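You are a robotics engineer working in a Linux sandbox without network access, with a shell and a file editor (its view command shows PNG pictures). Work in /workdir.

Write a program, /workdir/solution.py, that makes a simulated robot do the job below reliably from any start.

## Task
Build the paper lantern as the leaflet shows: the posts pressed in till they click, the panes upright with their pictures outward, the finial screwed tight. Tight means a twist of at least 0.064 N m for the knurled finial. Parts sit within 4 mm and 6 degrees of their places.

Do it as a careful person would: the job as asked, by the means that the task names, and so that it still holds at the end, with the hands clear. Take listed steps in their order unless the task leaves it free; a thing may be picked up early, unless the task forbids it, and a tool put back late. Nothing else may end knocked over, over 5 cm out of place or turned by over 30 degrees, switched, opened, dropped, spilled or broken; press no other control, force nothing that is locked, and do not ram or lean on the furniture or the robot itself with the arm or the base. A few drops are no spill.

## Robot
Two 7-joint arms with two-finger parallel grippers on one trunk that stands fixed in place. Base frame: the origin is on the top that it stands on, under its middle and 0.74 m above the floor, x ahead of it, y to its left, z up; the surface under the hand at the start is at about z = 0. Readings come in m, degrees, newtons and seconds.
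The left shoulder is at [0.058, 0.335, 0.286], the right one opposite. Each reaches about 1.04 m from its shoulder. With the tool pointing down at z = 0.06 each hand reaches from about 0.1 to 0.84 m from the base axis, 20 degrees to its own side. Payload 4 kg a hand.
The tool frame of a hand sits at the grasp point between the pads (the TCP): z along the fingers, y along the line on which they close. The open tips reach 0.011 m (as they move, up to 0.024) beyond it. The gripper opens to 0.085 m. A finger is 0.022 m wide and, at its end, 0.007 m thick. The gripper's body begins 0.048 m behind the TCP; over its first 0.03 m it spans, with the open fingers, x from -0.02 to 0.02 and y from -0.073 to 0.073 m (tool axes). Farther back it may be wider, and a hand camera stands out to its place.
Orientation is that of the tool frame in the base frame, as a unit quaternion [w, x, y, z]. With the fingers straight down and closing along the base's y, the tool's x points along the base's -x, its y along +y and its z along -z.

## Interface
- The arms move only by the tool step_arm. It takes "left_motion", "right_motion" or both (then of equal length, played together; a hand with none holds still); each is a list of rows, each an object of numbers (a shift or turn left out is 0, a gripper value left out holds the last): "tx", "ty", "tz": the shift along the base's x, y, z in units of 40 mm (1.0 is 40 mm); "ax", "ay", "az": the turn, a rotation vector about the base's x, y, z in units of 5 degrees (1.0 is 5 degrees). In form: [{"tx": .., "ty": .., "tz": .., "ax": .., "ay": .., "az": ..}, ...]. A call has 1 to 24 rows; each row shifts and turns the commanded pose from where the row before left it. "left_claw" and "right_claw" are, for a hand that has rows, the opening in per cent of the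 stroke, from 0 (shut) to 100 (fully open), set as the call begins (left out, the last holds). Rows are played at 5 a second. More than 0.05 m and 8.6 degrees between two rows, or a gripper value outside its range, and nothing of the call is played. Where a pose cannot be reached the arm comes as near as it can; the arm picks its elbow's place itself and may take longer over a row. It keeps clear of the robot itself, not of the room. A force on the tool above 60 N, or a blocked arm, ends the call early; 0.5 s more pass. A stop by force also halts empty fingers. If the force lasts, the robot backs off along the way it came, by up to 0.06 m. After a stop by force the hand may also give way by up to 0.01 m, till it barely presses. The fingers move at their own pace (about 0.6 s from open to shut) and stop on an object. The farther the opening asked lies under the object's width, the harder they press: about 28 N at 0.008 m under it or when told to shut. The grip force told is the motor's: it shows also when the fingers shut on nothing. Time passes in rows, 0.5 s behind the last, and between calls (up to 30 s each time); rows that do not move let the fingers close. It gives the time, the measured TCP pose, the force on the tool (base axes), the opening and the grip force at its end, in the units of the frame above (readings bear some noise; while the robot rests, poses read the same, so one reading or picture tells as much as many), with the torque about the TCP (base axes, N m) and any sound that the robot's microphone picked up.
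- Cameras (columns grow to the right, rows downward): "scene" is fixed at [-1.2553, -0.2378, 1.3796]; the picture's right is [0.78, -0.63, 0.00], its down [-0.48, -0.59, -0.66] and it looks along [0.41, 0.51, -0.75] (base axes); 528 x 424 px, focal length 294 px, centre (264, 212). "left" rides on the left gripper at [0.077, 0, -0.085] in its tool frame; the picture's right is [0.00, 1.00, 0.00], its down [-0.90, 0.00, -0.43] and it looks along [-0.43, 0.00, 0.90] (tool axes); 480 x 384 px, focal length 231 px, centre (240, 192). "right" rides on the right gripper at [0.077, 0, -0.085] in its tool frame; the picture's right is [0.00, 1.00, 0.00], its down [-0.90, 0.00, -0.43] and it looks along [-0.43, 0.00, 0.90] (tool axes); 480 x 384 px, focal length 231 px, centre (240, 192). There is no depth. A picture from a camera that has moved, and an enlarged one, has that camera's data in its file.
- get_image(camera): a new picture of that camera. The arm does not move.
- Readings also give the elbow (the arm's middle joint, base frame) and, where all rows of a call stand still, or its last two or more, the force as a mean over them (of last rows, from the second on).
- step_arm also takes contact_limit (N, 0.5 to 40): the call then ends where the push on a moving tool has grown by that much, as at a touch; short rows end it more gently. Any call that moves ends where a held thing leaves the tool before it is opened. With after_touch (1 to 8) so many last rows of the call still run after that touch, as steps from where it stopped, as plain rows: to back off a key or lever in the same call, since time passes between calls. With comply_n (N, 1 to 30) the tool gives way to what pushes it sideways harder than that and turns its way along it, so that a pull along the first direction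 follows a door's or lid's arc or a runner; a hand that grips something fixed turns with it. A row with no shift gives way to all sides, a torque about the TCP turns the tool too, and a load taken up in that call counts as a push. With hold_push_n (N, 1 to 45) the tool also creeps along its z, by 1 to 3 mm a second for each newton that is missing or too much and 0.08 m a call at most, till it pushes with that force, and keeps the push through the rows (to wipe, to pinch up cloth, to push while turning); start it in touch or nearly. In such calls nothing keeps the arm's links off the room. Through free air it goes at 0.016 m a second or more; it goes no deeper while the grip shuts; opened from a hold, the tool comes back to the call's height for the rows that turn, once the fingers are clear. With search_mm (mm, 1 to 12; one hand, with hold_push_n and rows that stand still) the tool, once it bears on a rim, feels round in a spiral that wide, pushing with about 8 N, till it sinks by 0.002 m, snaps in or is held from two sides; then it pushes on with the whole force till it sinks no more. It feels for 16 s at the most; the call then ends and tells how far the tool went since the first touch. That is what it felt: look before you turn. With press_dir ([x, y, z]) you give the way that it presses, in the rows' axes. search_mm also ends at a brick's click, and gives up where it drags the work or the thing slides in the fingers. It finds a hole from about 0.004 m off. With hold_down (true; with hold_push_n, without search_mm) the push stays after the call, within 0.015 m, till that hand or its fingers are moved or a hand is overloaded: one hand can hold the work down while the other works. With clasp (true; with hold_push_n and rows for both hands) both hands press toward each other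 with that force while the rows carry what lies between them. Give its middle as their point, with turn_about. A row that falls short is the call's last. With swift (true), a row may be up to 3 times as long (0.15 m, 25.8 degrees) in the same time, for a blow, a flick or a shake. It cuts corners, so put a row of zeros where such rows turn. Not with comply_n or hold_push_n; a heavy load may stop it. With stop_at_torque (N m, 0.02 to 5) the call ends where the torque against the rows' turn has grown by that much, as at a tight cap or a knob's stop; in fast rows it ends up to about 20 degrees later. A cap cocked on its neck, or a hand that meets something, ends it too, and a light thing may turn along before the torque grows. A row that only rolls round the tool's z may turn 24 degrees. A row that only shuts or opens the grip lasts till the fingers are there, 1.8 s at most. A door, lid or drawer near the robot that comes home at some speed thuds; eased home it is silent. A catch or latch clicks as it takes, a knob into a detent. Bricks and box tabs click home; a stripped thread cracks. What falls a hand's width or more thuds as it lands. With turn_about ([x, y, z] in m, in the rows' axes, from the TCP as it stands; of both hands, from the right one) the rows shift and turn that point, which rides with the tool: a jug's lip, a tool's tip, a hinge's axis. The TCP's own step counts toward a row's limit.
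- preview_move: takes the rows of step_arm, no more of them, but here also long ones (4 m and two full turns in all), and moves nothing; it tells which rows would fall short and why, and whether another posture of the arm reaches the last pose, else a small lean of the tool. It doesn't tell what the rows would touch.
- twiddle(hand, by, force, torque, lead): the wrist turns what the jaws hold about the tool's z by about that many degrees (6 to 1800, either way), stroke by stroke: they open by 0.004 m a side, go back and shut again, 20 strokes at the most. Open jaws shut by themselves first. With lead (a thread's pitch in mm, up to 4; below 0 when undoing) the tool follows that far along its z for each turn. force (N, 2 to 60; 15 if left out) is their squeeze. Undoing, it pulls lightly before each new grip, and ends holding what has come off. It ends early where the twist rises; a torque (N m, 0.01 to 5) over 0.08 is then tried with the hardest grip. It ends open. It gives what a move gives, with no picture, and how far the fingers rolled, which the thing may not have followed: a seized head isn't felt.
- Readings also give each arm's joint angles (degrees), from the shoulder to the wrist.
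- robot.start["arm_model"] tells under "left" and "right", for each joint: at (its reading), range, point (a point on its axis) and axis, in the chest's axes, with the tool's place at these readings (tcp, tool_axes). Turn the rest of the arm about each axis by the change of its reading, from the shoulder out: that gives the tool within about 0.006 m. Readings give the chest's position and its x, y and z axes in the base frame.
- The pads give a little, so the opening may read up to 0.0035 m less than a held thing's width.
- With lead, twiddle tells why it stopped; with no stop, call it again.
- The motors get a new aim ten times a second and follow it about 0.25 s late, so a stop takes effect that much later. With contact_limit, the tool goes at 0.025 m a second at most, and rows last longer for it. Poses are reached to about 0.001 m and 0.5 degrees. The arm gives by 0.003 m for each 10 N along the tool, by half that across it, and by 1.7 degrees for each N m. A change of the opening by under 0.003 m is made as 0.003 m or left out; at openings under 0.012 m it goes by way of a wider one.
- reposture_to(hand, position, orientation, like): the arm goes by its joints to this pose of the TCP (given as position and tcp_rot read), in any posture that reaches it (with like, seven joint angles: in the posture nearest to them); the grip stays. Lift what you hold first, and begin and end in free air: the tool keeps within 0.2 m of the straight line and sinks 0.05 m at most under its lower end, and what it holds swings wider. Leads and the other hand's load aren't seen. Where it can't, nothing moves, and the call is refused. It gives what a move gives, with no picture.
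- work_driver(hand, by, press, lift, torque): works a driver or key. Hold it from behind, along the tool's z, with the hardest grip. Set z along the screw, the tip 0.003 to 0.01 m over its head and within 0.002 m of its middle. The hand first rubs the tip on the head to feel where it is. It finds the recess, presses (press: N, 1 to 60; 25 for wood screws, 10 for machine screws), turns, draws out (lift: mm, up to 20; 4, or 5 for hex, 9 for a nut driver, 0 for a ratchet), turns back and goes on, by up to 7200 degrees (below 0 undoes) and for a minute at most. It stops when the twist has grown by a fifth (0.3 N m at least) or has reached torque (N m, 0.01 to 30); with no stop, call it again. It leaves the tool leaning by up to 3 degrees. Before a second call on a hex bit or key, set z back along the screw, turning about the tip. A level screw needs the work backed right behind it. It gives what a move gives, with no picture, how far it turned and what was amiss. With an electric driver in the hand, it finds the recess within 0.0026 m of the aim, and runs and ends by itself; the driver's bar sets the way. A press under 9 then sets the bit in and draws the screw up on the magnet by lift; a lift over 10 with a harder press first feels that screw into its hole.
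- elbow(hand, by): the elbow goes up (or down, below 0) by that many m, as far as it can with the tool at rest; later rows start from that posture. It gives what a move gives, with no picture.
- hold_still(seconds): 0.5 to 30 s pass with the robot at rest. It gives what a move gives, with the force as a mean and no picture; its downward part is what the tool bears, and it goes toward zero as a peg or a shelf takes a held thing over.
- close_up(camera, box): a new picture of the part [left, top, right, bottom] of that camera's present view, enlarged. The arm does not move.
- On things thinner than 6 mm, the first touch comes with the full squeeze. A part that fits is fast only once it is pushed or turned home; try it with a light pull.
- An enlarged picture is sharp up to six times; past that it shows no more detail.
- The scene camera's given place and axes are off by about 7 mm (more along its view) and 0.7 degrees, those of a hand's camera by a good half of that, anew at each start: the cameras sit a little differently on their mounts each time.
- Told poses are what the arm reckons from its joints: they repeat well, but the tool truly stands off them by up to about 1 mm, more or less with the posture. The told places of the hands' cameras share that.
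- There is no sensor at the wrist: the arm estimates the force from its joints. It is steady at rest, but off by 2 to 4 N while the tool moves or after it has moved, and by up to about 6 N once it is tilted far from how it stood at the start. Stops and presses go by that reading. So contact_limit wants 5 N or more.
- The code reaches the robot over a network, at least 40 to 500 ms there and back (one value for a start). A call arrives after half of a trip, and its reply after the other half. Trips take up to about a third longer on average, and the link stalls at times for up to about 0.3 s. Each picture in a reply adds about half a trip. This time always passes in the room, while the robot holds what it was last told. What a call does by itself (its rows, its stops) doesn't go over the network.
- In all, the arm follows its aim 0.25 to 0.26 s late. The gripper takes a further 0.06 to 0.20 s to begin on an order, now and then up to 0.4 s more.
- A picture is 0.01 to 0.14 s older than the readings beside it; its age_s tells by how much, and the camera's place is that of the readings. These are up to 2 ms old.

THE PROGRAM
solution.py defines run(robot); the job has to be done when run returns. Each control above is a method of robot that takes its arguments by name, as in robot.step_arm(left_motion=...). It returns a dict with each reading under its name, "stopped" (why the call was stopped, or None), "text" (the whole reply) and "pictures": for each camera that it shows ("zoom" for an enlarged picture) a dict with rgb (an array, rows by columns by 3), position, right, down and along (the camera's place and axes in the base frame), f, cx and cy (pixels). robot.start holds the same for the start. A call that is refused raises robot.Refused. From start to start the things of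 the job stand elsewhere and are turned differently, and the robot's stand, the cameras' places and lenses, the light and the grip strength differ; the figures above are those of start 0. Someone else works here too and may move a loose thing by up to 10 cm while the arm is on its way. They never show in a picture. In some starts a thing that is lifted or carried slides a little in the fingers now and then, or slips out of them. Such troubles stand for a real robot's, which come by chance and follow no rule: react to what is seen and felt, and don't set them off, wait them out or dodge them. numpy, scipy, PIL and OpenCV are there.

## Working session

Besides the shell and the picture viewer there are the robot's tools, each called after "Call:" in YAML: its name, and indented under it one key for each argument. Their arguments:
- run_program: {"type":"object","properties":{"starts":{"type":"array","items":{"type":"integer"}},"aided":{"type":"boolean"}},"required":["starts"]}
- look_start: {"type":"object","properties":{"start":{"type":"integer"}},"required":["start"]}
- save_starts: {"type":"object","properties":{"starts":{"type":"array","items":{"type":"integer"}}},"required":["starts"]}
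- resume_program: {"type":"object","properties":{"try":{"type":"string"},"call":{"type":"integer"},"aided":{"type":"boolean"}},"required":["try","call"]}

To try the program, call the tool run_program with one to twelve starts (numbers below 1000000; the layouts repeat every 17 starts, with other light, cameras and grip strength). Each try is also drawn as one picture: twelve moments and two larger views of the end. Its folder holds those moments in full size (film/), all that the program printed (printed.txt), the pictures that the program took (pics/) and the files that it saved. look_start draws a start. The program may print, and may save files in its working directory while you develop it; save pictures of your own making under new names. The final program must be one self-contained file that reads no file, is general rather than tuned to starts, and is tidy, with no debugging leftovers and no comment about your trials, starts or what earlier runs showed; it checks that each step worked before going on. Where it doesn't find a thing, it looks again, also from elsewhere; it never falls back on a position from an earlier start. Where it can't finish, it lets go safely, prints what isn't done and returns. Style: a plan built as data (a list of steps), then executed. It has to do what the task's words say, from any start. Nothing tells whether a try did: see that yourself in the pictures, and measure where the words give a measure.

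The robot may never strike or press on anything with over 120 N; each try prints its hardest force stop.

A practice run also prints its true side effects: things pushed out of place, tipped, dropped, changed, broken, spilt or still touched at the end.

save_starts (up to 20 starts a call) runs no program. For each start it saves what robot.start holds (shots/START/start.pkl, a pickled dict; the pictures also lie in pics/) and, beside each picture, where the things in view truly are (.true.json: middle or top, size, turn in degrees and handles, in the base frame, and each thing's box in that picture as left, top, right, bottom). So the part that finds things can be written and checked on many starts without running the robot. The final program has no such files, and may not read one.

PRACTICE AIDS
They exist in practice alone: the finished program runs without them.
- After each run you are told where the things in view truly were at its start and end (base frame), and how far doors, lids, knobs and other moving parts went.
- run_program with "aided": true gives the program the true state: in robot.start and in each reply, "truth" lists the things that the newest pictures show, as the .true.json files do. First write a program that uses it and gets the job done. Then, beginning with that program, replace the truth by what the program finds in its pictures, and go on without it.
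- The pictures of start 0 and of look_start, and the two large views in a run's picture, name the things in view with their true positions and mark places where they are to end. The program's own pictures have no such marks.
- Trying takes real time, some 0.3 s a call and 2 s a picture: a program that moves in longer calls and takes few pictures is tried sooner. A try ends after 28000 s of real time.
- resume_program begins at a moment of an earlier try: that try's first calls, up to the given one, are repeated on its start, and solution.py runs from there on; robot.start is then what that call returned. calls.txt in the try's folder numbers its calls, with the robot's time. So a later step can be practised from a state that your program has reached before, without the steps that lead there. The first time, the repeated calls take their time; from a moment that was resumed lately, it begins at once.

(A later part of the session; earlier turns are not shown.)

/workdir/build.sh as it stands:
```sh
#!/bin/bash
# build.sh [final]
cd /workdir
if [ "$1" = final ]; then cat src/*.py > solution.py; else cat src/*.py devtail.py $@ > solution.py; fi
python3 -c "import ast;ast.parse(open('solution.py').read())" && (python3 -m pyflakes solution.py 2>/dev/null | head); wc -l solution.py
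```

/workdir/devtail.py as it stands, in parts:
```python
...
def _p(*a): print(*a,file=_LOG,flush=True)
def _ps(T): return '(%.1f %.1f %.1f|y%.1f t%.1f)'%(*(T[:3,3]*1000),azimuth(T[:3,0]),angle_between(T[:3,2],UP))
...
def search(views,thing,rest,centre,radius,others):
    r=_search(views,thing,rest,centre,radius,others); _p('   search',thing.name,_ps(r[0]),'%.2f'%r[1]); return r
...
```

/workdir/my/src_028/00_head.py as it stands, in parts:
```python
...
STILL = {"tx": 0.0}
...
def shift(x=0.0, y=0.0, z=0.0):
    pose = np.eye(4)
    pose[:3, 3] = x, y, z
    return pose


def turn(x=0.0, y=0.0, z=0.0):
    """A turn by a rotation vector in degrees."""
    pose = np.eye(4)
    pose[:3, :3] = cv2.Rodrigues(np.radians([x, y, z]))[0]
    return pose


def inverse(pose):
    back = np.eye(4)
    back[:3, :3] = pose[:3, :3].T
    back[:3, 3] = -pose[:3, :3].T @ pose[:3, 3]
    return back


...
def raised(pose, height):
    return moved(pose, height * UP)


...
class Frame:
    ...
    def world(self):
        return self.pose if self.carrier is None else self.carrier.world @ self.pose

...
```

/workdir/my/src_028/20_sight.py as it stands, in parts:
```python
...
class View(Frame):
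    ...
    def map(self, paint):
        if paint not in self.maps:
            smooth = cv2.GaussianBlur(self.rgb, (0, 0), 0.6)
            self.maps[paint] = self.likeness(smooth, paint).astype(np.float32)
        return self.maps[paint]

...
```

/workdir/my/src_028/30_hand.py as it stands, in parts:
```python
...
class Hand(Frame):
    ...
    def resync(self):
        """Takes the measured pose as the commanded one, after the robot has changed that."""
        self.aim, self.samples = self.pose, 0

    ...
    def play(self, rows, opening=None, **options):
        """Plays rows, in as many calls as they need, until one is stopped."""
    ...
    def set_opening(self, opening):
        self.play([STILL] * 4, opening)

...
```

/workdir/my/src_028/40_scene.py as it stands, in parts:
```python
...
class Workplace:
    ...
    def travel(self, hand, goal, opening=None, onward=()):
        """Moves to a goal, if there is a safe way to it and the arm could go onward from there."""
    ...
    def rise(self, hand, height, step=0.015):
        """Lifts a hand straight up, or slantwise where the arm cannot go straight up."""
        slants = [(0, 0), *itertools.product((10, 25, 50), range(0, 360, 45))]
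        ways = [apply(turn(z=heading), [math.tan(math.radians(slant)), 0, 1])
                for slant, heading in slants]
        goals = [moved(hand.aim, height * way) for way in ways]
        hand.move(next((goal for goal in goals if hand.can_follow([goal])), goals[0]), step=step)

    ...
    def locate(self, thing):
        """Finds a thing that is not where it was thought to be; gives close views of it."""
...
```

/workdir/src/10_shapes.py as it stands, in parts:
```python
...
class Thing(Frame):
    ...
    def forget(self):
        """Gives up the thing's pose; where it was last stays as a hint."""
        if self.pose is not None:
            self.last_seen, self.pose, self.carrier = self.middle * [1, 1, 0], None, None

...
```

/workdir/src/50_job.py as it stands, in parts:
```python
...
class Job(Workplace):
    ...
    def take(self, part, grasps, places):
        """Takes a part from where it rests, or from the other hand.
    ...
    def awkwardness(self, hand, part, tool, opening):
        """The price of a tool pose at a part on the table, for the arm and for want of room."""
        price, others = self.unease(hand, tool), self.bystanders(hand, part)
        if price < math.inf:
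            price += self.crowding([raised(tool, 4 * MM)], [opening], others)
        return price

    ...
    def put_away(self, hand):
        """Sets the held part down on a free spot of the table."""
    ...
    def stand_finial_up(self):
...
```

```bash
cd /workdir; cat > my/x_hem.py <<'E'

# ---- practice harness: drops small parts beside other things
_R=[None]
def _spoil(job,part):
    if _R[0] is None: _R[0]=np.random.default_rng(int(job.rig.robot.start['pictures']['scene']['rgb'].sum()))
    r=_R[0]
    if part.holder: job.put_away(part.holder)
    if part.pose is None: job.locate(part)
    job.take(part,part.grasps,lambda:[raised(part.world,.15)])
    hand=part.holder
    for _ in range(300):
        o=[job.roof,job.base,job.post_rack][r.integers(3)]
        half=o.corners[:,0].max()
        P=o.world@turn(z=90*r.integers(4))@shift(half+part.radius*r.uniform(.5,1),r.uniform(-.04,.04),r.uniform(.05,.075))@turn(z=r.uniform(0,360))@turn(y=r.uniform(45,70))
        tool=P@inverse(part.pose)
        if job.awkwardness(hand,part,tool,.07)<math.inf and job.travel(hand,tool): break
    _p('   DROP',part.name,_ps(part.world),'beside',o.name)
    hand.held=None; hand.set_opening(part.grasp.width+.02); hand.play([STILL]*8); part.forget(); hand.resync()
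    job.rise(hand,.08)
def _tea(job): _spoil(job,job.tea_light)
def _fin(job): _spoil(job,job.finial)
def _up(job):
    keep=job.finial; job.finial=job.tea_light
    try: job.stand_finial_up()
    finally: job.finial=keep
_P=PLAN[:5]
for _k in range(3): _P+=[('spoil finial',_fin),PLAN[4],('spoil tea',_tea),('stand tea',_up)]
_PLAN+=[('spoil tea',),('spoil finial',),('stand tea',)]
PLAN=_P
E
./build.sh my/x_hem.py; awk 'length>100' src/*.py
```

```text
2782 solution.py
```

Call:
run_program:
  starts: [223,224,225,226,227,228]
  aided: true

```text
start 223: the program ran to its end; ended at 880 s after 478 calls; force stops 0; side effects: none; picture: runs/029_start223/film.png
truly, at the start (base frame, m): battery tea light middle [0.421, -0.313, 0.019], turned 31.0 degrees; star pane middle [0.301, 0.34, 0.058], turned -75.0 degrees; moon pane middle [0.23, 0.32, 0.058], turned -75.0 degrees; house pane middle [0.337, 0.229, 0.058], turned -75.0 degrees; lantern roof middle [0.405, -0.2, 0.029], turned -90.0 degrees; grooved post middle [0.196, -0.26, 0.069], turned -67.0 degrees; grooved post middle [0.251, -0.236, 0.069], turned -67.0 degrees; grooved post middle [0.22, -0.315, 0.069], turned -67.0 degrees; grooved post middle [0.275, -0.291, 0.069], turned -67.0 degrees; knurled finial middle [0.43, 0.017, 0.012], turned 55.0 degrees; leaflet middle [0.604, -0.02, 0.133], turned -90.0 degrees; lantern base middle [0.3, 0.0, 0.013], turned -90.0 degrees; post rack middle [0.236, -0.275, 0.011], turned -67.0 degrees; folded pink t-shirt middle [0.539, 0.335, 0.031], turned 91.0 degrees; pane rack middle [0.281, 0.274, 0.011], turned -75.0 degrees; folded pink t-shirt middle [0.54, 0.344, 0.01], turned 89.0 degrees
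truly, at the end (base frame, m): battery tea light middle [0.295, 0.143, 0.019], turned 120.0 degrees; star pane middle [0.301, 0.34, 0.058], turned -75.0 degrees; tree pane middle [0.26, 0.208, 0.058], turned -75.0 degrees; moon pane middle [0.23, 0.32, 0.058], turned -75.0 degrees; house pane middle [0.337, 0.229, 0.058], turned -75.0 degrees; lantern roof middle [0.407, -0.2, 0.029], turned -90.0 degrees; grooved post middle [0.196, -0.26, 0.069], turned -67.0 degrees; grooved post middle [0.251, -0.236, 0.069], turned -67.0 degrees; grooved post middle [0.22, -0.315, 0.069], turned -67.0 degrees; grooved post middle [0.275, -0.291, 0.069], turned -67.0 degrees; knurled finial middle [0.328, -0.185, 0.016], turned 156.0 degrees; teal pen cap middle [0.501, -0.674, 0.036], turned 90.0 degrees
stand tea: the finial does not stay standing
spoil finial: no hand can take the finial where it is
spoil finial: no hand can take the finial where it is
spoil finial: no hand can take the finial where it is
spoil finial: no hand can take the finial where it is
spoil finial: no hand can take the finial where it is
spoil finial: no hand can take the finial where it is
spoil finial: no hand can take the finial where it is
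spoil finial: no hand can take the finial where it is
spoil finial: no hand can take the finial where it is
spoil finial: no hand can take the finial where it is
Not done: spoil finial; standing the finial up; spoil tea; stand tea

start 224: the program ran to its end; ended at 380 s after 223 calls; force stops 0; side effects: none; picture: runs/029_start224/film.png
truly, at the start (base frame, m): battery tea light middle [0.123, 0.056, 0.019], turned -147.0 degrees; star pane middle [0.365, 0.336, 0.058], turned -94.0 degrees; tree pane middle [0.284, 0.225, 0.058], turned -94.0 degrees; moon pane middle [0.291, 0.341, 0.058], turned -94.0 degrees; house pane middle [0.364, 0.22, 0.058], turned -94.0 degrees; lantern roof middle [0.366, -0.213, 0.029], turned -105.0 degrees; grooved post middle [0.177, -0.227, 0.069], turned -103.0 degrees; grooved post middle [0.235, -0.241, 0.069], turned -103.0 degrees; grooved post middle [0.163, -0.286, 0.069], turned -103.0 degrees; grooved post middle [0.222, -0.299, 0.069], turned -103.0 degrees; knurled finial middle [0.407, -0.074, 0.012], turned -117.0 degrees; leaflet middle [0.604, -0.02, 0.133], turned -90.0 degrees; pane rack middle [0.324, 0.28, 0.011], turned -94.0 degrees; folded pink t-shirt middle [0.539, 0.335, 0.031], turned 91.0 degrees; lantern base middle [0.3, 0.0, 0.013], turned -90.0 degrees; folded pink t-shirt middle [0.54, 0.344, 0.01], turned 89.0 degrees
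truly, at the end (base frame, m): battery tea light middle [0.123, 0.056, 0.019], turned -147.0 degrees; star pane middle [0.365, 0.336, 0.058], turned -94.0 degrees; tree pane middle [0.284, 0.225, 0.058], turned -94.0 degrees; moon pane middle [0.291, 0.341, 0.058], turned -94.0 degrees; house pane middle [0.364, 0.22, 0.058], turned -94.0 degrees; lantern roof middle [0.366, -0.213, 0.029], turned -105.0 degrees; grooved post middle [0.177, -0.227, 0.069], turned -103.0 degrees; grooved post middle [0.235, -0.241, 0.069], turned -103.0 degrees; grooved post middle [0.163, -0.286, 0.069], turned -103.0 degrees; grooved post middle [0.222, -0.299, 0.069], turned -103.0 degrees; knurled finial middle [0.451, 0.159, 0.016], turned 163.0 degrees; teal pen cap middle [0.501, -0.674, 0.036], turned 90.0 degrees; pink t-shirt middle [0.528, 0.684, 0.03], its own corners (two of the hem, then the upper outer ends) [[0.563, 0.672, 0.002], [0.554, 0.614, 0.002], [0.573, 0.651, 0.023], [0.494, 0.683, 0.002]], the middle of its top edge [0.496, 0.62, 0.002], 21% lying open
standing the finial up: the finial has left the fingers
standing the finial up: the right hand did not arrive: out of reach
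spoil tea: no hand can take the tea light where it is
spoil tea: no hand can take the tea light where it is
spoil tea: no hand can take the tea light where it is
spoil tea: no hand can take the tea light where it is
spoil tea: no hand can take the tea light where it is
spoil tea: no hand can take the tea light where it is
spoil tea: no hand can take the tea light where it is
spoil tea: no hand can take the tea light where it is
spoil tea: no hand can take the tea light where it is
spoil tea: no hand can take the tea light where it is
Not done: spoil tea; stand tea; spoil finial; standing the finial up; spoil tea; stand tea; spoil finial; standing the finial up; spoil tea; stand tea

start 225: the program ran to its end; ended at 1214 s after 742 calls; force stops 0; side effects: none; picture: runs/029_start225/film.png
truly, at the start (base frame, m): battery tea light middle [0.424, -0.031, 0.019], turned 100.0 degrees; star pane middle [0.246, 0.296, 0.058], turned -85.0 degrees; tree pane middle [0.182, 0.174, 0.058], turned -85.0 degrees; moon pane middle [0.172, 0.289, 0.058], turned -85.0 degrees; house pane middle [0.262, 0.181, 0.058], turned -85.0 degrees; lantern roof middle [0.414, -0.256, 0.029], turned -87.0 degrees; grooved post middle [0.239, -0.281, 0.069], turned -83.0 degrees; grooved post middle [0.299, -0.274, 0.069], turned -83.0 degrees; grooved post middle [0.246, -0.34, 0.069], turned -83.0 degrees; grooved post middle [0.306, -0.333, 0.069], turned -83.0 degrees; leaflet middle [0.604, -0.02, 0.133], turned -90.0 degrees; lantern base middle [0.3, 0.0, 0.013], turned -90.0 degrees; post rack middle [0.272, -0.307, 0.011], turned -83.0 degrees; folded pink t-shirt middle [0.539, 0.335, 0.031], turned 91.0 degrees; folded pink t-shirt middle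 [0.54, 0.344, 0.01], turned 89.0 degrees; pane rack middle [0.214, 0.235, 0.011], turned -85.0 degrees
truly, at the end (base frame, m): battery tea light middle [0.36, 0.192, 0.019], turned -51.0 degrees; star pane middle [0.246, 0.296, 0.058], turned -85.0 degrees; tree pane middle [0.182, 0.174, 0.058], turned -85.0 degrees; moon pane middle [0.172, 0.289, 0.058], turned -85.0 degrees; house pane middle [0.262, 0.181, 0.058], turned -85.0 degrees; lantern roof middle [0.414, -0.256, 0.029], turned -87.0 degrees; grooved post middle [0.239, -0.281, 0.069], turned -83.0 degrees; grooved post middle [0.299, -0.274, 0.069], turned -83.0 degrees; grooved post middle [0.246, -0.34, 0.069], turned -83.0 degrees; grooved post middle [0.306, -0.333, 0.069], turned -83.0 degrees; knurled finial middle [0.278, 0.1, 0.016], turned -92.0 degrees; pane rack middle [0.214, 0.235, 0.011], turned -85.0 degrees; lantern base middle [0.3, 0.0, 0.013], turned -90.0 degrees; folded pink t-shirt middle [0.539, 0.335, 0.031], turned 91.0 degrees; folded pink t-shirt middle [0.54, 0.344, 0.01], turned 89.0 degrees; leaflet middle [0.604, -0.02, 0.133], turned -90.0 degrees
stand tea: the finial does not stay standing
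stand tea: the finial does not stay standing
The lantern is built.

start 226: the program ran to its end; ended at 1084 s after 553 calls; force stops 0; side effects: none; picture: runs/029_start226/film.png
truly, at the start (base frame, m): battery tea light middle [0.253, -0.354, 0.019], turned -79.0 degrees; star pane middle [0.281, 0.302, 0.058], turned -101.0 degrees; tree pane middle [0.186, 0.202, 0.058], turned -101.0 degrees; moon pane middle [0.208, 0.316, 0.058], turned -101.0 degrees; house pane middle [0.264, 0.187, 0.058], turned -101.0 degrees; lantern roof middle [0.417, -0.19, 0.029], turned 179.0 degrees; grooved post middle [0.25, -0.196, 0.069], turned -122.0 degrees; grooved post middle [0.301, -0.228, 0.069], turned -122.0 degrees; grooved post middle [0.219, -0.247, 0.069], turned -122.0 degrees; grooved post middle [0.269, -0.279, 0.069], turned -122.0 degrees; leaflet middle [0.593, -0.025, 0.133], turned -90.0 degrees; post rack middle [0.26, -0.237, 0.011], turned -122.0 degrees; lantern base middle [0.3, 0.0, 0.013], turned -90.0 degrees; folded pink t-shirt middle [0.539, 0.335, 0.031], turned 91.0 degrees; folded pink t-shirt middle [0.54, 0.344, 0.01], turned 89.0 degrees
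truly, at the end (base frame, m): battery tea light middle [0.354, -0.525, 0.019], turned -96.0 degrees; star pane middle [0.281, 0.302, 0.058], turned -101.0 degrees; tree pane middle [0.186, 0.202, 0.058], turned -101.0 degrees; moon pane middle [0.208, 0.316, 0.058], turned -101.0 degrees; house pane middle [0.264, 0.187, 0.058], turned -101.0 degrees; lantern roof middle [0.417, -0.19, 0.029], turned 179.0 degrees; grooved post middle [0.25, -0.196, 0.069], turned -122.0 degrees; grooved post middle [0.301, -0.228, 0.069], turned -122.0 degrees; grooved post middle [0.218, -0.247, 0.069], turned -122.0 degrees; grooved post middle [0.269, -0.279, 0.069], turned -122.0 degrees; teal pen cap middle [0.501, -0.674, 0.036], turned 90.0 degrees; peg board middle [0.53, -0.7, 0.012], turned 90.0 degrees; post rack middle [0.26, -0.237, 0.011], turned -122.0 degrees; leaflet middle [0.297, -0.885, 0.133], turned 90.0 degrees; marble pen stand middle [0.48, -0.885, 0.02], turned 90.0 degrees; pink t-shirt middle [0.528, 0.684, 0.03], its own corners (two of the hem, then the upper outer ends) [[0.563, 0.672, 0.002], [0.554, 0.614, 0.002], [0.573, 0.651, 0.023], [0.494, 0.683, 0.002]], the middle of its top edge [0.496, 0.62, 0.002], 21% lying open
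stand tea: the tea light has left the fingers
The lantern is built.

start 227: the program ran to its end; ended at 1806 s after 1121 calls; force stops 0; side effects: lantern finial on the floor; picture: runs/029_start227/film.png
truly, at the start (base frame, m): battery tea light middle [0.181, -0.292, 0.019], turned 179.0 degrees; star pane middle [0.287, 0.358, 0.058], turned -98.0 degrees; tree pane middle [0.198, 0.253, 0.058], turned -98.0 degrees; moon pane middle [0.214, 0.368, 0.058], turned -98.0 degrees; house pane middle [0.277, 0.243, 0.058], turned -98.0 degrees; lantern roof middle [0.35, -0.175, 0.029], turned -80.0 degrees; grooved post middle [0.117, -0.111, 0.069], turned -73.0 degrees; grooved post middle [0.134, -0.168, 0.069], turned -73.0 degrees; knurled finial middle [0.366, 0.077, 0.012], turned -53.0 degrees; leaflet middle [0.554, 0.03, 0.133], turned -90.0 degrees; folded pink t-shirt middle [0.489, 0.385, 0.031], turned 91.0 degrees; pane rack middle [0.243, 0.306, 0.011], turned -98.0 degrees; folded pink t-shirt middle [0.49, 0.394, 0.01], turned 89.0 degrees; lantern base middle [0.25, 0.05, 0.013], turned -90.0 degrees
truly, at the end (base frame, m): battery tea light middle [0.181, -0.292, 0.019], turned 179.0 degrees; star pane middle [0.287, 0.358, 0.058], turned -98.0 degrees; tree pane middle [0.198, 0.253, 0.058], turned -98.0 degrees; moon pane middle [0.214, 0.368, 0.058], turned -98.0 degrees; house pane middle [0.277, 0.243, 0.058], turned -98.0 degrees; lantern roof middle [0.35, -0.175, 0.029], turned -80.0 degrees; grooved post middle [0.117, -0.111, 0.069], turned -73.0 degrees; grooved post middle [0.077, -0.186, 0.069], turned -73.0 degrees; grooved post middle [0.134, -0.168, 0.069], turned -73.0 degrees; teal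 pen cap middle [0.451, -0.624, 0.036], turned 90.0 degrees; brass ring middle [0.51, -0.624, 0.016], turned 90.0 degrees; peg board middle [0.48, -0.65, 0.012], turned 90.0 degrees; pink t-shirt middle [0.478, 0.734, 0.03], its own corners (two of the hem, then the upper outer ends) [[0.513, 0.722, 0.002], [0.504, 0.664, 0.002], [0.522, 0.701, 0.023], [0.444, 0.733, 0.002]], the middle of its top edge [0.446, 0.67, 0.002], 21% lying open; leaflet middle [0.247, -0.835, 0.133], turned 90.0 degrees; folded pink t-shirt middle [0.489, 0.385, 0.031], turned 91.0 degrees
standing the finial up: the finial is nowhere to be seen
standing the finial up: the finial is nowhere to be seen
standing the finial up: the finial is nowhere to be seen
standing the finial up: the finial is nowhere to be seen
standing the finial up: the finial is nowhere to be seen
standing the finial up: the finial is nowhere to be seen
standing the finial up: the finial is nowhere to be seen
standing the finial up: the finial is nowhere to be seen
standing the finial up: the finial is nowhere to be seen
standing the finial up: the finial is nowhere to be seen
Not done: standing the finial up; spoil tea; stand tea; spoil finial; standing the finial up; spoil tea; stand tea; spoil finial; standing the finial up; spoil tea; stand tea

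start 228: the program ran to its end; ended at 954 s after 1275 calls; force stops 0; side effects: none; picture: runs/029_start228/film.png
truly, at the start (base frame, m): battery tea light middle [0.38, -0.123, 0.019], turned 150.0 degrees; star pane middle [0.278, 0.317, 0.058], turned -58.0 degrees; tree pane middle [0.276, 0.179, 0.058], turned -58.0 degrees; moon pane middle [0.215, 0.278, 0.058], turned -58.0 degrees; house pane middle [0.344, 0.221, 0.058], turned -58.0 degrees; lantern roof middle [0.424, -0.25, 0.029], turned -83.0 degrees; grooved post middle [0.253, -0.238, 0.069], turned -107.0 degrees; grooved post middle [0.31, -0.256, 0.069], turned -107.0 degrees; grooved post middle [0.235, -0.295, 0.069], turned -107.0 degrees; grooved post middle [0.292, -0.313, 0.069], turned -107.0 degrees; leaflet middle [0.604, -0.02, 0.133], turned -90.0 degrees; post rack middle [0.272, -0.275, 0.011], turned -107.0 degrees; lantern base middle [0.3, 0.0, 0.013], turned -90.0 degrees; pane rack middle [0.277, 0.248, 0.011], turned -58.0 degrees; folded pink t-shirt middle [0.539, 0.335, 0.031], turned 91.0 degrees; folded pink t-shirt middle [0.54, 0.344, 0.01], turned 89.0 degrees
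truly, at the end (base frame, m): battery tea light middle [0.365, 0.629, 0.019], turned -9.0 degrees; star pane middle [0.278, 0.317, 0.058], turned -58.0 degrees; tree pane middle [0.276, 0.179, 0.058], turned -58.0 degrees; moon pane middle [0.215, 0.278, 0.058], turned -58.0 degrees; house pane middle [0.344, 0.221, 0.058], turned -58.0 degrees; lantern roof middle [0.423, -0.251, 0.029], turned -83.0 degrees; grooved post middle [0.253, -0.238, 0.069], turned -107.0 degrees; grooved post middle [0.31, -0.256, 0.069], turned -107.0 degrees; grooved post middle [0.235, -0.295, 0.069], turned -107.0 degrees; grooved post middle [0.292, -0.313, 0.069], turned -107.0 degrees; knurled finial middle [0.242, 0.14, 0.012], turned -112.0 degrees; lantern base middle [0.3, 0.0, 0.013], turned -90.0 degrees; pane rack middle [0.277, 0.248, 0.011], turned -58.0 degrees; post rack middle [0.272, -0.275, 0.011], turned -107.0 degrees; leaflet middle [0.609, -0.02, 0.133], turned -89.0 degrees; teal pen cap middle [0.501, -0.674, 0.036], turned 90.0 degrees
standing the finial up: reposture_to was refused: it found no way there; nothing moved
standing the finial up: reposture_to was refused: it found no way there; nothing moved
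stand tea: the tea light has left the fingers
standing the finial up: the left hand did not arrive: out of reach
standing the finial up: the left hand did not arrive: out of reach
standing the finial up: the left hand did not arrive: out of reach
standing the finial up: the left hand did not arrive: out of reach
standing the finial up: the left hand did not arrive: out of reach
standing the finial up: the left hand did not arrive: out of reach
standing the finial up: the left hand did not arrive: out of reach
standing the finial up: the left hand did not arrive: out of reach
standing the finial up: the left hand did not arrive: out of reach
standing the finial up: the left hand did not arrive: out of reach
letting go: the left hand did not arrive: out of reach
letting go: the left hand did not arrive: out of reach
letting go: the left hand did not arrive: out of reach
letting go: the left hand did not arrive: out of reach
letting go: the left hand did not arrive: out of reach
letting go: the left hand did not arrive: out of reach
letting go: the left hand did not arrive: out of reach
letting go: the left hand did not arrive: out of reach
letting go: the left hand did not arrive: out of reach
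letting go: the left hand did not arrive: out of reach
Not done: standing the finial up; spoil tea; stand tea
```

```bash
cd /workdir; grep -n "STEP\|DROP\|  > \|TROUBLE" runs/029_start228/log.txt | grep -v "no hand can take" | head -70 | cut -c1-140
```

```text
1:STEP finding the parts t0 call 0
20:STEP calibrating the left camera t33 call 22
38:STEP calibrating the right camera t54 call 34
59:STEP finding the posts t82 call 50
65:STEP standing the finial up t99 call 57
74:  > stand_aside finial t106
76:  > lay_aside finial t106
98:  > stand_aside finial t141
125:STEP spoil finial t187 call 109
137:   DROP finial (502.0 -192.3 54.4|y178.6 t57.9) beside roof
141:STEP standing the finial up t213 call 125
143:   TROUBLE t220 reposture_to was refused: it found no way there; nothing moved
144:   TROUBLE t220 reposture_to was refused: it found no way there; nothing moved
159:  > stand_aside finial t257
161:  > lay_aside finial t257
163:  > drag_clear finial t257
185:  > stand_aside finial t310
187:  > lay_aside finial t310
189:  > fish_out finial t310
214:  > stand_aside finial t352
238:STEP spoil tea t393 call 215
250:   DROP tea light (498.7 -197.6 57.7|y162.2 t50.2) beside roof
254:STEP stand tea t420 call 231
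271:  > stand_aside tea light t462
298:STEP spoil finial t514 call 275
312:   DROP finial (409.7 -169.7 70.5|y109.8 t46.2) beside roof
316:STEP standing the finial up t544 call 294
329:  > stand_aside finial t567
331:  > lay_aside finial t567
333:  > drag_clear finial t567
353:  > stand_aside finial t613
355:  > lay_aside finial t613
379:  > stand_aside finial t651
403:STEP spoil tea t690 call 373
415:   DROP tea light (504.3 -221.4 62.5|y-160.5 t52.2) beside roof
419:STEP stand tea t717 call 389
434:  > stand_aside tea light t748
436:  > lay_aside tea light t748
438:  > fish_out tea light t748
453:   TROUBLE t782 the tea light has left the fingers
467:STEP spoil finial t804 call 436
480:   DROP finial (224.5 29.6 67.0|y26.8 t50.2) beside base
484:STEP standing the finial up t828 call 453
531:   TROUBLE t835 the left hand did not arrive: out of reach
579:   TROUBLE t843 the left hand did not arrive: out of reach
626:   TROUBLE t850 the left hand did not arrive: out of reach
673:   TROUBLE t858 the left hand did not arrive: out of reach
720:   TROUBLE t864 the left hand did not arrive: out of reach
767:   TROUBLE t872 the left hand did not arrive: out of reach
814:   TROUBLE t879 the left hand did not arrive: out of reach
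861:   TROUBLE t886 the left hand did not arrive: out of reach
908:   TROUBLE t893 the left hand did not arrive: out of reach
955:   TROUBLE t900 the left hand did not arrive: out of reach
956:STEP letting go t900 call 915
993:   TROUBLE t905 the left hand did not arrive: out of reach
1030:   TROUBLE t911 the left hand did not arrive: out of reach
1067:   TROUBLE t916 the left hand did not arrive: out of reach
1104:   TROUBLE t922 the left hand did not arrive: out of reach
1141:   TROUBLE t927 the left hand did not arrive: out of reach
1178:   TROUBLE t932 the left hand did not arrive: out of reach
1215:   TROUBLE t938 the left hand did not arrive: out of reach
1252:   TROUBLE t943 the left hand did not arrive: out of reach
1289:   TROUBLE t949 the left hand did not arrive: out of reach
1326:   TROUBLE t954 the left hand did not arrive: out of reach
```

```bash
cd /workdir; for s in 223 224 225 226 227; do echo == $s; awk '/STEP standing the finial/{f=1} f' runs/029_start$s/log.txt | grep "DROP\|  > \|TROUBLE\|  grasp" | grep -v "no hand can take" | awk '/  > /{a=$2; next} /  grasp/{printf "%s ", substr(a,1,1) (a==""?"t":""); a=""; next} /DROP/{printf "\n%s | ", $0; a=""; next} {printf "[%s] ", $0}' | sed 's/  */ /g' | cut -c1-260; echo; done
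```

```text
== 223
l s t 
 DROP finial (379.1 12.2 63.3|y76.4 t62.4) beside base | l s t 
 DROP tea light (220.2 -210.8 60.4|y93.0 t55.4) beside post rack | f l [ TROUBLE t539 the tea light cannot be slid clear] f l [ TROUBLE t621 the finial does not stay standing] l [ TROUBLE t668 the tea light cannot be slid clear] f s t 
 DROP finial (328.4 -183.4 60.6|y52.6 t46.5) beside roof | t 
 DROP tea light (306.2 84.3 60.2|y35.1 t48.4) beside base | 

== 224
s t t 
 DROP finial (440.2 -244.7 54.6|y-100.7 t56.1) beside roof | l s [ TROUBLE t288 the finial has left the fingers] s [ TROUBLE t334 the right hand did not arrive: out of reach] 

== 225
l s t 
 DROP finial (219.6 18.7 66.4|y20.4 t62.2) beside base | l s t 
 DROP tea light (394.4 -169.5 59.1|y118.1 t54.3) beside roof | t 
 DROP finial (385.5 -5.2 66.6|y83.8 t63.7) beside base | f s t 
 DROP tea light (285.0 -237.1 60.4|y51.4 t57.0) beside post rack | s t 
 DROP finial (275.7 78.3 73.1|y-117.5 t45.2) beside base | t 
 DROP tea light (207.7 -38.2 49.9|y69.6 t45.4) beside base | f [ TROUBLE t766 the tea light cannot be slid clear] f [ TROUBLE t804 the tea light cannot be slid clear] f [ TROUBLE t850 the tea light cannot be slid clear] f [ TROUBLE t889 the finial does not sta

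== 226
l t s t 
 DROP finial (215.6 -31.9 62.7|y34.3 t49.5) beside base | [ TROUBLE t308 the finial cannot be slid clear] f s t 
 DROP tea light (383.3 28.7 72.8|y-167.6 t52.8) beside base | t 
 DROP finial (305.5 -183.3 52.1|y101.8 t51.3) beside post rack | l s t 
 DROP tea light (336.8 84.7 69.5|y77.0 t51.8) beside base | t 
 DROP finial (342.6 -169.7 68.0|y67.6 t53.2) beside roof | t 
 DROP tea light (384.5 -12.8 68.6|y-83.1 t57.7) beside base | [ TROUBLE t816 the tea light cannot be slid clear] f [ TROUBLE t873 the tea light cannot be slid clear] f f l [ TROUBLE t1065 the tea light has left the fingers] 

== 227
s t 
 DROP finial (321.6 -251.6 70.3|y71.0 t47.7) beside roof | [ TROUBLE t336 the finial is nowhere to be seen] [ TROUBLE t476 the finial is nowhere to be seen] [ TROUBLE t639 the finial is nowhere to be seen] [ TROUBLE t831 the finial is nowhere to be seen] [ TRO
```

```bash
cd /workdir; sed -n 467,490p runs/029_start228/log.txt | cut -c1-250; sed -n 526,534p runs/029_start228/log.txt | cut -c1-350; echo; sed -n 133,150p runs/029_start228/log.txt | cut -c1-300; echo; grep -B14 -A6 "t334 the right" runs/029_start224/log.txt | cut -c1-260
```

```text
STEP spoil finial t804 call 436
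   grasp finial left pick (429.6 149.9 26.1|y-0.0 t180.0) strain 0.30 place (429.6 149.9 176.1|y-0.0 t180.0) strain 0.00 cpu0.4
      #438 t809.0 step l n13 {'left_claw': 54.1} P[430.4, 148.4, 96.3] F[-0.4, -0.3, -1.2] w46.0/0 J74,67,92,112,113,-84,-143 
   fit100 t809 finial 0.72 (429.7 150.1 -0.2|y0.0 t0.0) | finia[0.1,0.2,-0.1,0,0,0] cpu0.0
      #440 t810.5 step l n3  P[430.4, 149.3, 70.4] F[0.7, 1.0, -1.4] w46.0/0 J73,68,89,113,110,-81,-141 
      #441 t812.9 step l n9 {'contact_limit': 9.0} P[430.8, 149.5, 25.5] F[0.9, 0.0, -0.7] w46.0/0 J72,73,85,115,104,-78,-139 
      #442 t813.9 step l n2  P[429.4, 149.3, 26.2] F[1.8, 0.4, -0.7] w46.0/0 J72,73,85,115,104,-78,-139 
      #443 t814.9 step l n2  P[429.4, 150.5, 26.2] F[1.6, -0.1, -0.4] w46.0/0 J72,73,86,115,104,-79,-139 
   home_in [-1.1  0.7  0.5] -> [ 0.3 -0.3 -0.2] ang 0.16
   fit101 t815 finial 0.90 (428.9 149.8 -0.1|y0.0 t0.0) | finia[-0.8,-0.3,0.1,0,0,0] cpu0.0
      #445 t817.0 step l n4 {'left_claw': 0.0} P[429.4, 150.5, 26.1] F[1.6, 0.0, -0.3] w22.7/45 J72,73,86,115,104,-79,-139 
      #447 t818.7 step l n5  P[430.1, 150.2, 56.0] F[-1.0, 0.7, -2.4] w22.7/44 J72,70,88,114,108,-80,-140 
      #449 t822.1 step l n13  P[242.5, 38.7, 83.7] F[1.2, 2.4, 0.2] w22.7/45 J62,65,62,110,115,-106,-172 
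   DROP finial (224.5 29.6 67.0|y26.8 t50.2) beside base
      #450 t823.8 step l n4 {'left_claw': 51.8} P[242.5, 38.8, 83.6] F[1.2, 2.4, 0.8] w43.9/0 J63,65,62,110,115,-106,-172 
      #451 t826.0 step l n8  P[242.5, 38.8, 83.6] F[1.2, 2.4, 0.8] w43.9/0 J63,65,62,110,115,-106,-172 
      #453 t828.1 step l n7  P[242.7, 38.7, 164.0] F[1.8, 2.2, -1.8] w43.9/0 J67,59,72,109,120,-115,-175 
STEP standing the finial up t828 call 453
      #454 preview: left : row 1, 2 (row 1: joint 6, 7 at its end; short by 0.044 m and 14.0 degrees; another posture of the arm r
      #455 preview: left : row 1, 2, 3 (row 1: joint 6, 7 at its end; short by 0.025 m and 0.0 degrees; another posture of the arm
      #456 preview: left : row 1, 2 (row 1: joint 6, 7 at its end; short by 0.13 m and 23.0 degrees; another posture of the arm re
      #457 preview: left : row 1, 2, 3 (row 1: joint 6, 7 at its end; short by 0.025 m and 0.0 degrees; another posture of the arm
      #458 preview: left : row 2, 3 (row 2: joint 6, 7 at its end; short by 0.003 m and 16.0 degrees; another posture of the arm r
      #459 preview: left : row 1, 2, 3, 4 (row 1: joint 6, 7 at its end; short by 0.025 m and 0.0 degrees; another posture of the 
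      #495 preview: left : row 1, 2 (row 1: joint 6, 7 at its end; short by 0.077 m and 0.0 degrees; another posture of the arm re
      #496 preview: left : row 1, 2 (row 1: joint 6, 7 at its end; short by 0.139 m and 0.0 degrees; another posture of the arm re
      #497 preview: left : row 1, 2 (row 1: joint 6, 7 at its end; short by 0.145 m and 0.0 degrees; another posture of the arm re
      #498 preview: left : row 1, 2 (row 1: joint 6, 7 at its end; short by 0.145 m and 0.0 degrees; another posture of the arm re
      #499 t835.2 step l n6  P[242.0, 40.9, 181.9] F[1.2, 1.6, -1.1] w43.9/0 J68,58,75,109,122,-118,-175 
   TROUBLE t835 the left hand did not arrive: out of reach
      #501 t836.3 step l n2  P[241.8, 40.9, 184.2] F[1.0, 1.5, -1.4] w43.9/0 J68,57,75,109,122,-118,-175 
      #502 preview: left : row 1, 2 (row 1: joint 6, 7 at its end; short by 0.063 m and 23.0 degrees; another posture of the arm r
      #503 preview: left : row 1, 2, 3 (row 1: joint 6, 7 at its end; short by 0.039 m and 0.0 degrees; another posture of the arm

      #116 t196.9 step l n4 {'left_claw': 0.0} P[428.6, 149.0, 25.7] F[0.8, -0.4, 1.0] w22.7/45 J10,42,-23,113,30,32,-54 
      #118 t198.7 step l n5  P[428.9, 149.2, 56.2] F[0.6, 0.6, -0.9] w22.7/45 J8,38,-26,112,27,36,-52 
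      #120 t204.5 step l n24  P[472.9, -149.1, 185.7] F[-0.3, -0.1, -0.7] w22.7/45 J68,35,7,108,-81,-27,-130 
      #121 t206.5 step l n7  P[479.8, -191.8, 68.3] F[-1.6, -0.6, -1.3] w22.7/45 J77,60,7,86,-100,-49,-139 
   DROP finial (502.0 -192.3 54.4|y178.6 t57.9) beside roof
      #122 t208.3 step l n4 {'left_claw': 51.8} P[479.6, -191.9, 68.3] F[-1.7, -0.6, -0.8] w43.9/0 J77,60,7,86,-100,-49,-138 
      #123 t210.6 step l n8  P[479.6, -191.9, 68.3] F[-1.7, -0.6, -0.8] w43.9/0 J77,60,7,86,-100,-49,-138 
      #125 t212.7 step l n7  P[479.8, -191.8, 148.9] F[-2.4, -0.4, -1.6] w43.9/0 J76,52,5,87,-104,-52,-128 
STEP standing the finial up t213 call 125
      #127 t220.3 step l n22  P[369.0, 570.5, 420.2] F[-0.7, -0.9, -0.9] w43.9/0 J-82,42,-106,73,-134,-113,83 
   TROUBLE t220 reposture_to was refused: it found no way there; nothing moved
   TROUBLE t220 reposture_to was refused: it found no way there; nothing moved
      #130 t236.0 repo l n0 {'hand': 'left', 'position': [0.37, 0.57, 0.42], 'orientation': [-0.0123407149398269, 0.7069990853988242, 0.7069990853988243, 0.0123407149398269], 'like': [-35.89437985183088, 9.380371005901242, 0.0, 75.45660716313547, 0.0, 93.98852584564584, -53.976044575524774]} P[369.7
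      #132 t238.8 step r n9 {'right_claw': 100.0} P[507.7, -277.6, 295.6] F[-1.2, 0.3, 0.5] w85.2/0 J-2,21,-13,83,5,76,-91 
      #135 t243.1 step r n16 {'right_claw': 100.0} P[514.0, -179.1, 309.2] F[-1.5, -1.1, 0.1] w85.2/0 J-8,19,-36,89,13,64,-10 
   track037 t243 finial 0.67 (492.1 -183.4 16.2|y-35.2 t119.1) [ 489. -197.    8.] r0.22 views 2 call 136 cpu1.2 true [([0.483, -0.189, 0.017], 68)]
      #138 t247.7 step r n11 {'right_claw': 100.0} P[482.8, -169.5, 191.1] F[-0.9, -0.2, 0.7] w85.2/0 J-16,37,-54,95,28,63,56 
      #141 t251.4 step r n13 {'right_claw': 100.0} P[548.5, -190.8, 281.4] F[-1.8, -0.3, 0.4] w85.2/0 J-0,28,-27,79,15,72,-28 

   fit054 t313 finial 0.92 (449.9 -527.2 11.8|y88.5 t90.0) | finia[1.1,-0.8,-0.3,0,0,-0.7] cpu0.0
      #193 t314.1 step r n3  P[451.9, -468.5, 58.1] F[-2.1, -2.3, 3.0] w46.0/0 J20,47,12,115,-125,-45,-151 
      #194 t316.5 step r n9 {'contact_limit': 9.0} P[450.2, -500.3, 27.3] F[-2.6, -1.7, 2.3] w46.0/0 J18,52,15,116,-120,-38,-155 
      #195 t317.4 step r n2  P[450.6, -500.0, 25.9] F[-3.1, -2.7, 1.7] w46.0/0 J18,52,16,116,-120,-38,-155 
   home_in [ 0.4  0.3 -1.2] -> [0.  0.  0.2] ang 0.21
   fit055 t317 finial 0.97 (450.2 -529.5 12.5|y89.9 t90.0) | finia[-0.2,-2.2,0.7,0,0,1.4] cpu0.0
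      #197 t319.5 step r n4 {'right_claw': 0.0} P[450.6, -500.0, 25.9] F[-3.1, -2.5, 1.6] w22.8/44 J18,52,15,116,-120,-38,-155 
      #199 t321.2 step r n5  P[450.8, -500.0, 55.8] F[-2.8, -2.5, 3.3] w22.8/44 J17,47,14,117,-122,-41,-151 
      #201 t325.6 step r n18  P[449.6, 145.2, 67.6] F[-1.5, -0.6, 0.1] w22.8/44 J3,63,-51,101,-153,-6,-140 
      #202 t329.0 step r n14 {'contact_limit': 10.0} P[449.7, 145.4, 26.7] F[-1.3, -0.2, 2.6] w22.8/44 J4,67,-48,101,-151,-2,-139 
      #203 t330.6 step r n4 {'right_claw': 44.7} P[449.6, 145.0, 25.6] F[-0.5, -0.8, -0.8] w38.0/0 J4,67,-48,101,-151,-2,-139 
      #204 t332.7 step r n24  P[450.1, 144.4, 31.4] F[-0.3, -2.8, 2.6] w38.0/0 J43,50,-6,116,-176,31,-175 
      #205 t333.4 step r n24  P[450.1, 144.4, 31.3] F[-0.4, -2.9, 2.8] w38.0/0 J43,50,-6,116,-176,31,-175 
      #206 t334.3 step r n1  P[450.1, 144.4, 31.2] F[-0.6, -3.0, 2.7] w38.0/0 J43,50,-6,116,-176,31,-175 
   TROUBLE t334 the right hand did not arrive: out of reach
      #208 t337.5 step r n12  P[452.0, 142.7, 185.5] F[-1.4, -0.4, 1.8] w38.0/0 J38,30,-12,113,-174,7,-176 
      #209 preview: right : row 1, 2, 3, 4, 5 (row 1: joint 5, 7 at its end; short by 0.15 m and 31.0 degrees; another posture of 
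      #211 t343.5 step r n24  P[388.2, -403.4, 375.5] F[-1.5, -3.2, 2.1] w38.0/0 J-55,41,-100,83,-140,-114,1 
      #212 t345.8 step r n8  P[368.8, -569.8, 420.0] F[-0.4, -1.8, 1.1] w38.0/0 J-80,46,-111,73,-130,-117,78 
      #213 t361.2 repo r n0 {'hand': 'right', 'position': [0.37, -0.57, 0.42], 'orientation': [-0.0123407149398269, -0.7069990853988242, 0.7069990853988243, -0.0123407149398269], 'like': [-35.69859833420822, 9.93035392103587, 0.0, 74.7847657469417, 0.0, 94.115
      #215 t364.9 step l n13 {'left_claw': 100.0} P[451.3, 166.6, 132.8] F[0.5, -0.2, 0.7] w84.8/0 J14,30,-17,104,17,50,-120 
```

```bash
cd /workdir; grep -c "out of reach" runs/02*/printed.txt | grep -v ":0"; cat > o_flip.py <<'E'
import re,glob,sys,collections
for f in sorted(glob.glob('runs/0*/log.txt')):
    if int(f[5:8])<int(sys.argv[1]): continue
    step='';C=collections.OrderedDict();drop=False
    for l in open(f):
        if l.startswith('STEP'): step=l[5:].rsplit(' t',1)[0].split(' t')[0]+' '+l.split()[-4]+('*' if drop else '')
        if 'DROP' in l or 'left the fingers' in l: drop=True; step=step.rstrip('*')+'*'
        m=re.search(r' J([-\d,]+) ',l)
        if m and l.lstrip().startswith('#'):
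            j=list(map(int,m[1].split(',')))
            if j[5]<0: C[step]=C.get(step,0)+1
    if C: print(f[5:-8],dict(C))
E
python3 o_flip.py 18 | cut -c1-200; ls -d runs/01[89]* runs/02* | wc -l
```

```text
runs/024_start163/printed.txt:16
runs/025_start184/printed.txt:2
runs/029_start224/printed.txt:1
runs/029_start228/printed.txt:20
020_start144 {'standing up*': 1}
023_start161 {'pressing in post 4 4*': 2}
024_start162 {'sliding in pane*': 20}
024_start165 {'standing up': 6}
025_start174 {'sliding in pane*': 5}
027_start209 {'putting on finial*': 6}
027_start214 {'sliding in pane*': 3}
027_start216 {'standing up': 5}
029_start224 {'standing up*': 18}
029_start225 {'standing up*': 4}
029_start226 {'spoil finial finial*': 4}
029_start228 {'spoil finial finial': 2, 'spoil finial finial*': 14, 'standing up*': 14, 'stand tea*': 7, 'letting go go*': 10}
61
```

```bash
cd /workdir; awk '/DROP tea light \(207.7/{f=1} f' runs/029_start225/log.txt | grep -v "^      #[0-9]* t\|search\|home_in\|no hand can take" | grep -v "^   fit.* 0\.[0-5][0-9] (" | cut -c1-170 | head -60
```

```text
   DROP tea light (207.7 -38.2 49.9|y69.6 t45.4) beside base
STEP stand tea t652 call 411
   track096 t662 tea light 0.88 (143.4 -107.9 24.5|y-146.3 t133.9) [ 152. -119.   11.] r0.22 views 2 call 419 cpu1.5 true [([0.153, -0.118, 0.014], 133)]
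   track100 t681 tea light 0.96 (144.7 -107.7 26.2|y-38.7 t133.6) [ 153. -119.   13.] r0.07 views 3 call 430 cpu3.0 true [([0.153, -0.118, 0.014], 133)]
  > stand_aside tea light t681
  > lay_aside tea light t681
  > drag_clear tea light t681
   track101 t704 tea light 0.76 (146.1 -114.3 3.6|y-165.8 t11.9) [ 148. -117.   22.] r0.22 views 2 call 444 cpu1.6 true [([0.153, -0.122, 0.014], 133)]
   track105 t715 tea light 0.98 (143.3 -112.2 26.5|y31.5 t133.1) [ 153. -122.   14.] r0.07 views 3 call 453 cpu3.1 true [([0.153, -0.122, 0.014], 133)]
  > stand_aside tea light t715
  > lay_aside tea light t715
  > fish_out tea light t715
   grasp tea light left pick (148.5 -117.7 29.2|y-135.0 t180.0) strain 0.02 place (435.6 -85.6 29.2|y-135.0 t180.0) strain 0.00 cpu1.6
   fit106 t724 tea light 0.97 (143.9 -112.3 26.3|y32.0 t133.0) | tea l[0.7,-0.1,-0.2,-0.3,0.1,0.4] cpu0.0
   fit107 t728 tea light 0.95 (143.9 -112.2 26.9|y31.9 t133.2) | tea l[0.1,0.2,0.6,0.5,-0.1,0.1] cpu0.0
   track111 t766 tea light 0.99 (430.2 -82.2 26.8|y-62.6 t133.3) [440. -92.  14.] r0.07 views 3 call 480 cpu2.7 true [([0.44, -0.092, 0.013], 133)]
  > stand_aside tea light t766
  > lay_aside tea light t766
  > drag_clear tea light t766
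   TROUBLE t766 the tea light cannot be slid clear
  > fish_out tea light t766
   grasp tea light right pick (435.6 -87.5 29.4|y45.0 t180.0) strain 0.12 place (485.6 -515.6 29.3|y45.0 t180.0) strain 0.02 cpu1.7
   fit112 t776 tea light 0.97 (429.4 -82.5 26.0|y-63.2 t132.5) | tea l[-0.7,-0.5,-0.7,-0.4,-0.7,-0.2] cpu0.0
   fit113 t780 tea light 0.91 (429.2 -82.5 27.1|y-62.2 t133.1) | tea l[-0.3,0.1,1.0,0,0.7,0.5] cpu0.0
   track117 t804 tea light 0.99 (479.8 -510.9 25.9|y-139.5 t132.5) [ 490. -521.   13.] r0.07 views 3 call 504 cpu2.9 true [([0.491, -0.521, 0.013], 133)]
  > stand_aside tea light t804
  > lay_aside tea light t804
  > drag_clear tea light t804
   TROUBLE t804 the tea light cannot be slid clear
  > fish_out tea light t804
   grasp tea light right pick (485.4 -516.4 28.7|y45.0 t180.0) strain 0.02 place (435.6 -85.6 29.3|y45.0 t180.0) strain 0.12 cpu0.9
   fit118 t818 tea light 0.93 (479.3 -511.2 26.0|y-140.3 t132.6) | tea l[-0.4,-0.2,0.1,1.1,-0.9,-0.7] cpu0.0
   fit119 t823 tea light 0.91 (479.4 -511.4 27.1|y-140.1 t132.8) | tea l[0.1,-0.2,1.0,-0.1,0.3,0.2] cpu0.0
   track123 t850 tea light 0.98 (431.0 -81.8 25.3|y-126.4 t133.0) [441. -91.  12.] r0.07 views 3 call 530 cpu2.7 true [([0.442, -0.091, 0.013], 133)]
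  > stand_aside tea light t850
  > lay_aside tea light t850
  > drag_clear tea light t850
   TROUBLE t850 the tea light cannot be slid clear
  > fish_out tea light t850
   grasp tea light right pick (436.6 -87.1 28.0|y45.0 t180.0) strain 0.13 place (485.6 -515.6 29.2|y45.0 t180.0) strain 0.02 cpu1.6
   fit124 t861 tea light 0.92 (430.7 -82.0 26.1|y-127.8 t132.6) | tea l[-0.1,-0.1,0.9,1.2,-1.7,-1.3] cpu0.0
   fit125 t865 tea light 0.92 (430.7 -81.8 27.1|y-128.4 t132.7) | tea l[-0.1,0.1,1.0,0.4,-0.2,-0.7] cpu0.0
   track129 t889 tea light 0.99 (480.9 -511.1 25.8|y-128.1 t132.5) [ 491. -521.   13.] r0.07 views 3 call 553 cpu2.8 true [([0.492, -0.52, 0.013], 133)]
   TROUBLE t889 the finial does not stay standing
   track133 t909 tea light 0.96 (481.8 -510.9 26.2|y-136.0 t133.2) [ 492. -520.   13.] r0.07 views 3 call 565 cpu2.9 true [([0.492, -0.52, 0.013], 133)]
  > stand_aside tea light t909
  > lay_aside tea light t909
  > drag_clear tea light t909
   TROUBLE t909 the tea light cannot be slid clear
  > fish_out tea light t909
   grasp tea light right pick (487.5 -516.0 28.9|y45.0 t180.0) strain 0.01 place (435.6 -85.6 29.2|y45.0 t180.0) strain 0.12 cpu1.0
   fit134 t917 tea light 0.96 (480.6 -511.3 26.0|y-134.7 t132.6) | tea l[-1.0,-0.4,-0.1,-0.7,-0.1,1.3] cpu0.0
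   fit135 t922 tea light 0.91 (480.7 -511.3 27.2|y-135.3 t132.8) | tea l[0,0.1,1.1,0.8,-0.3,-0.7] cpu0.0
   track139 t950 tea light 0.99 (430.3 -80.8 25.7|y-70.2 t132.9) [440. -90.  13.] r0.07 views 3 call 590 cpu2.9 true [([0.441, -0.09, 0.013], 133)]
  > stand_aside tea light t950
  > lay_aside tea light t950
  > drag_clear tea light t950
   TROUBLE t950 the tea light cannot be slid clear
  > fish_out tea light t950
   grasp tea light right pick (435.9 -86.1 28.5|y45.0 t180.0) strain 0.12 place (485.6 -515.6 29.2|y45.0 t180.0) strain 0.02 cpu1.7
```

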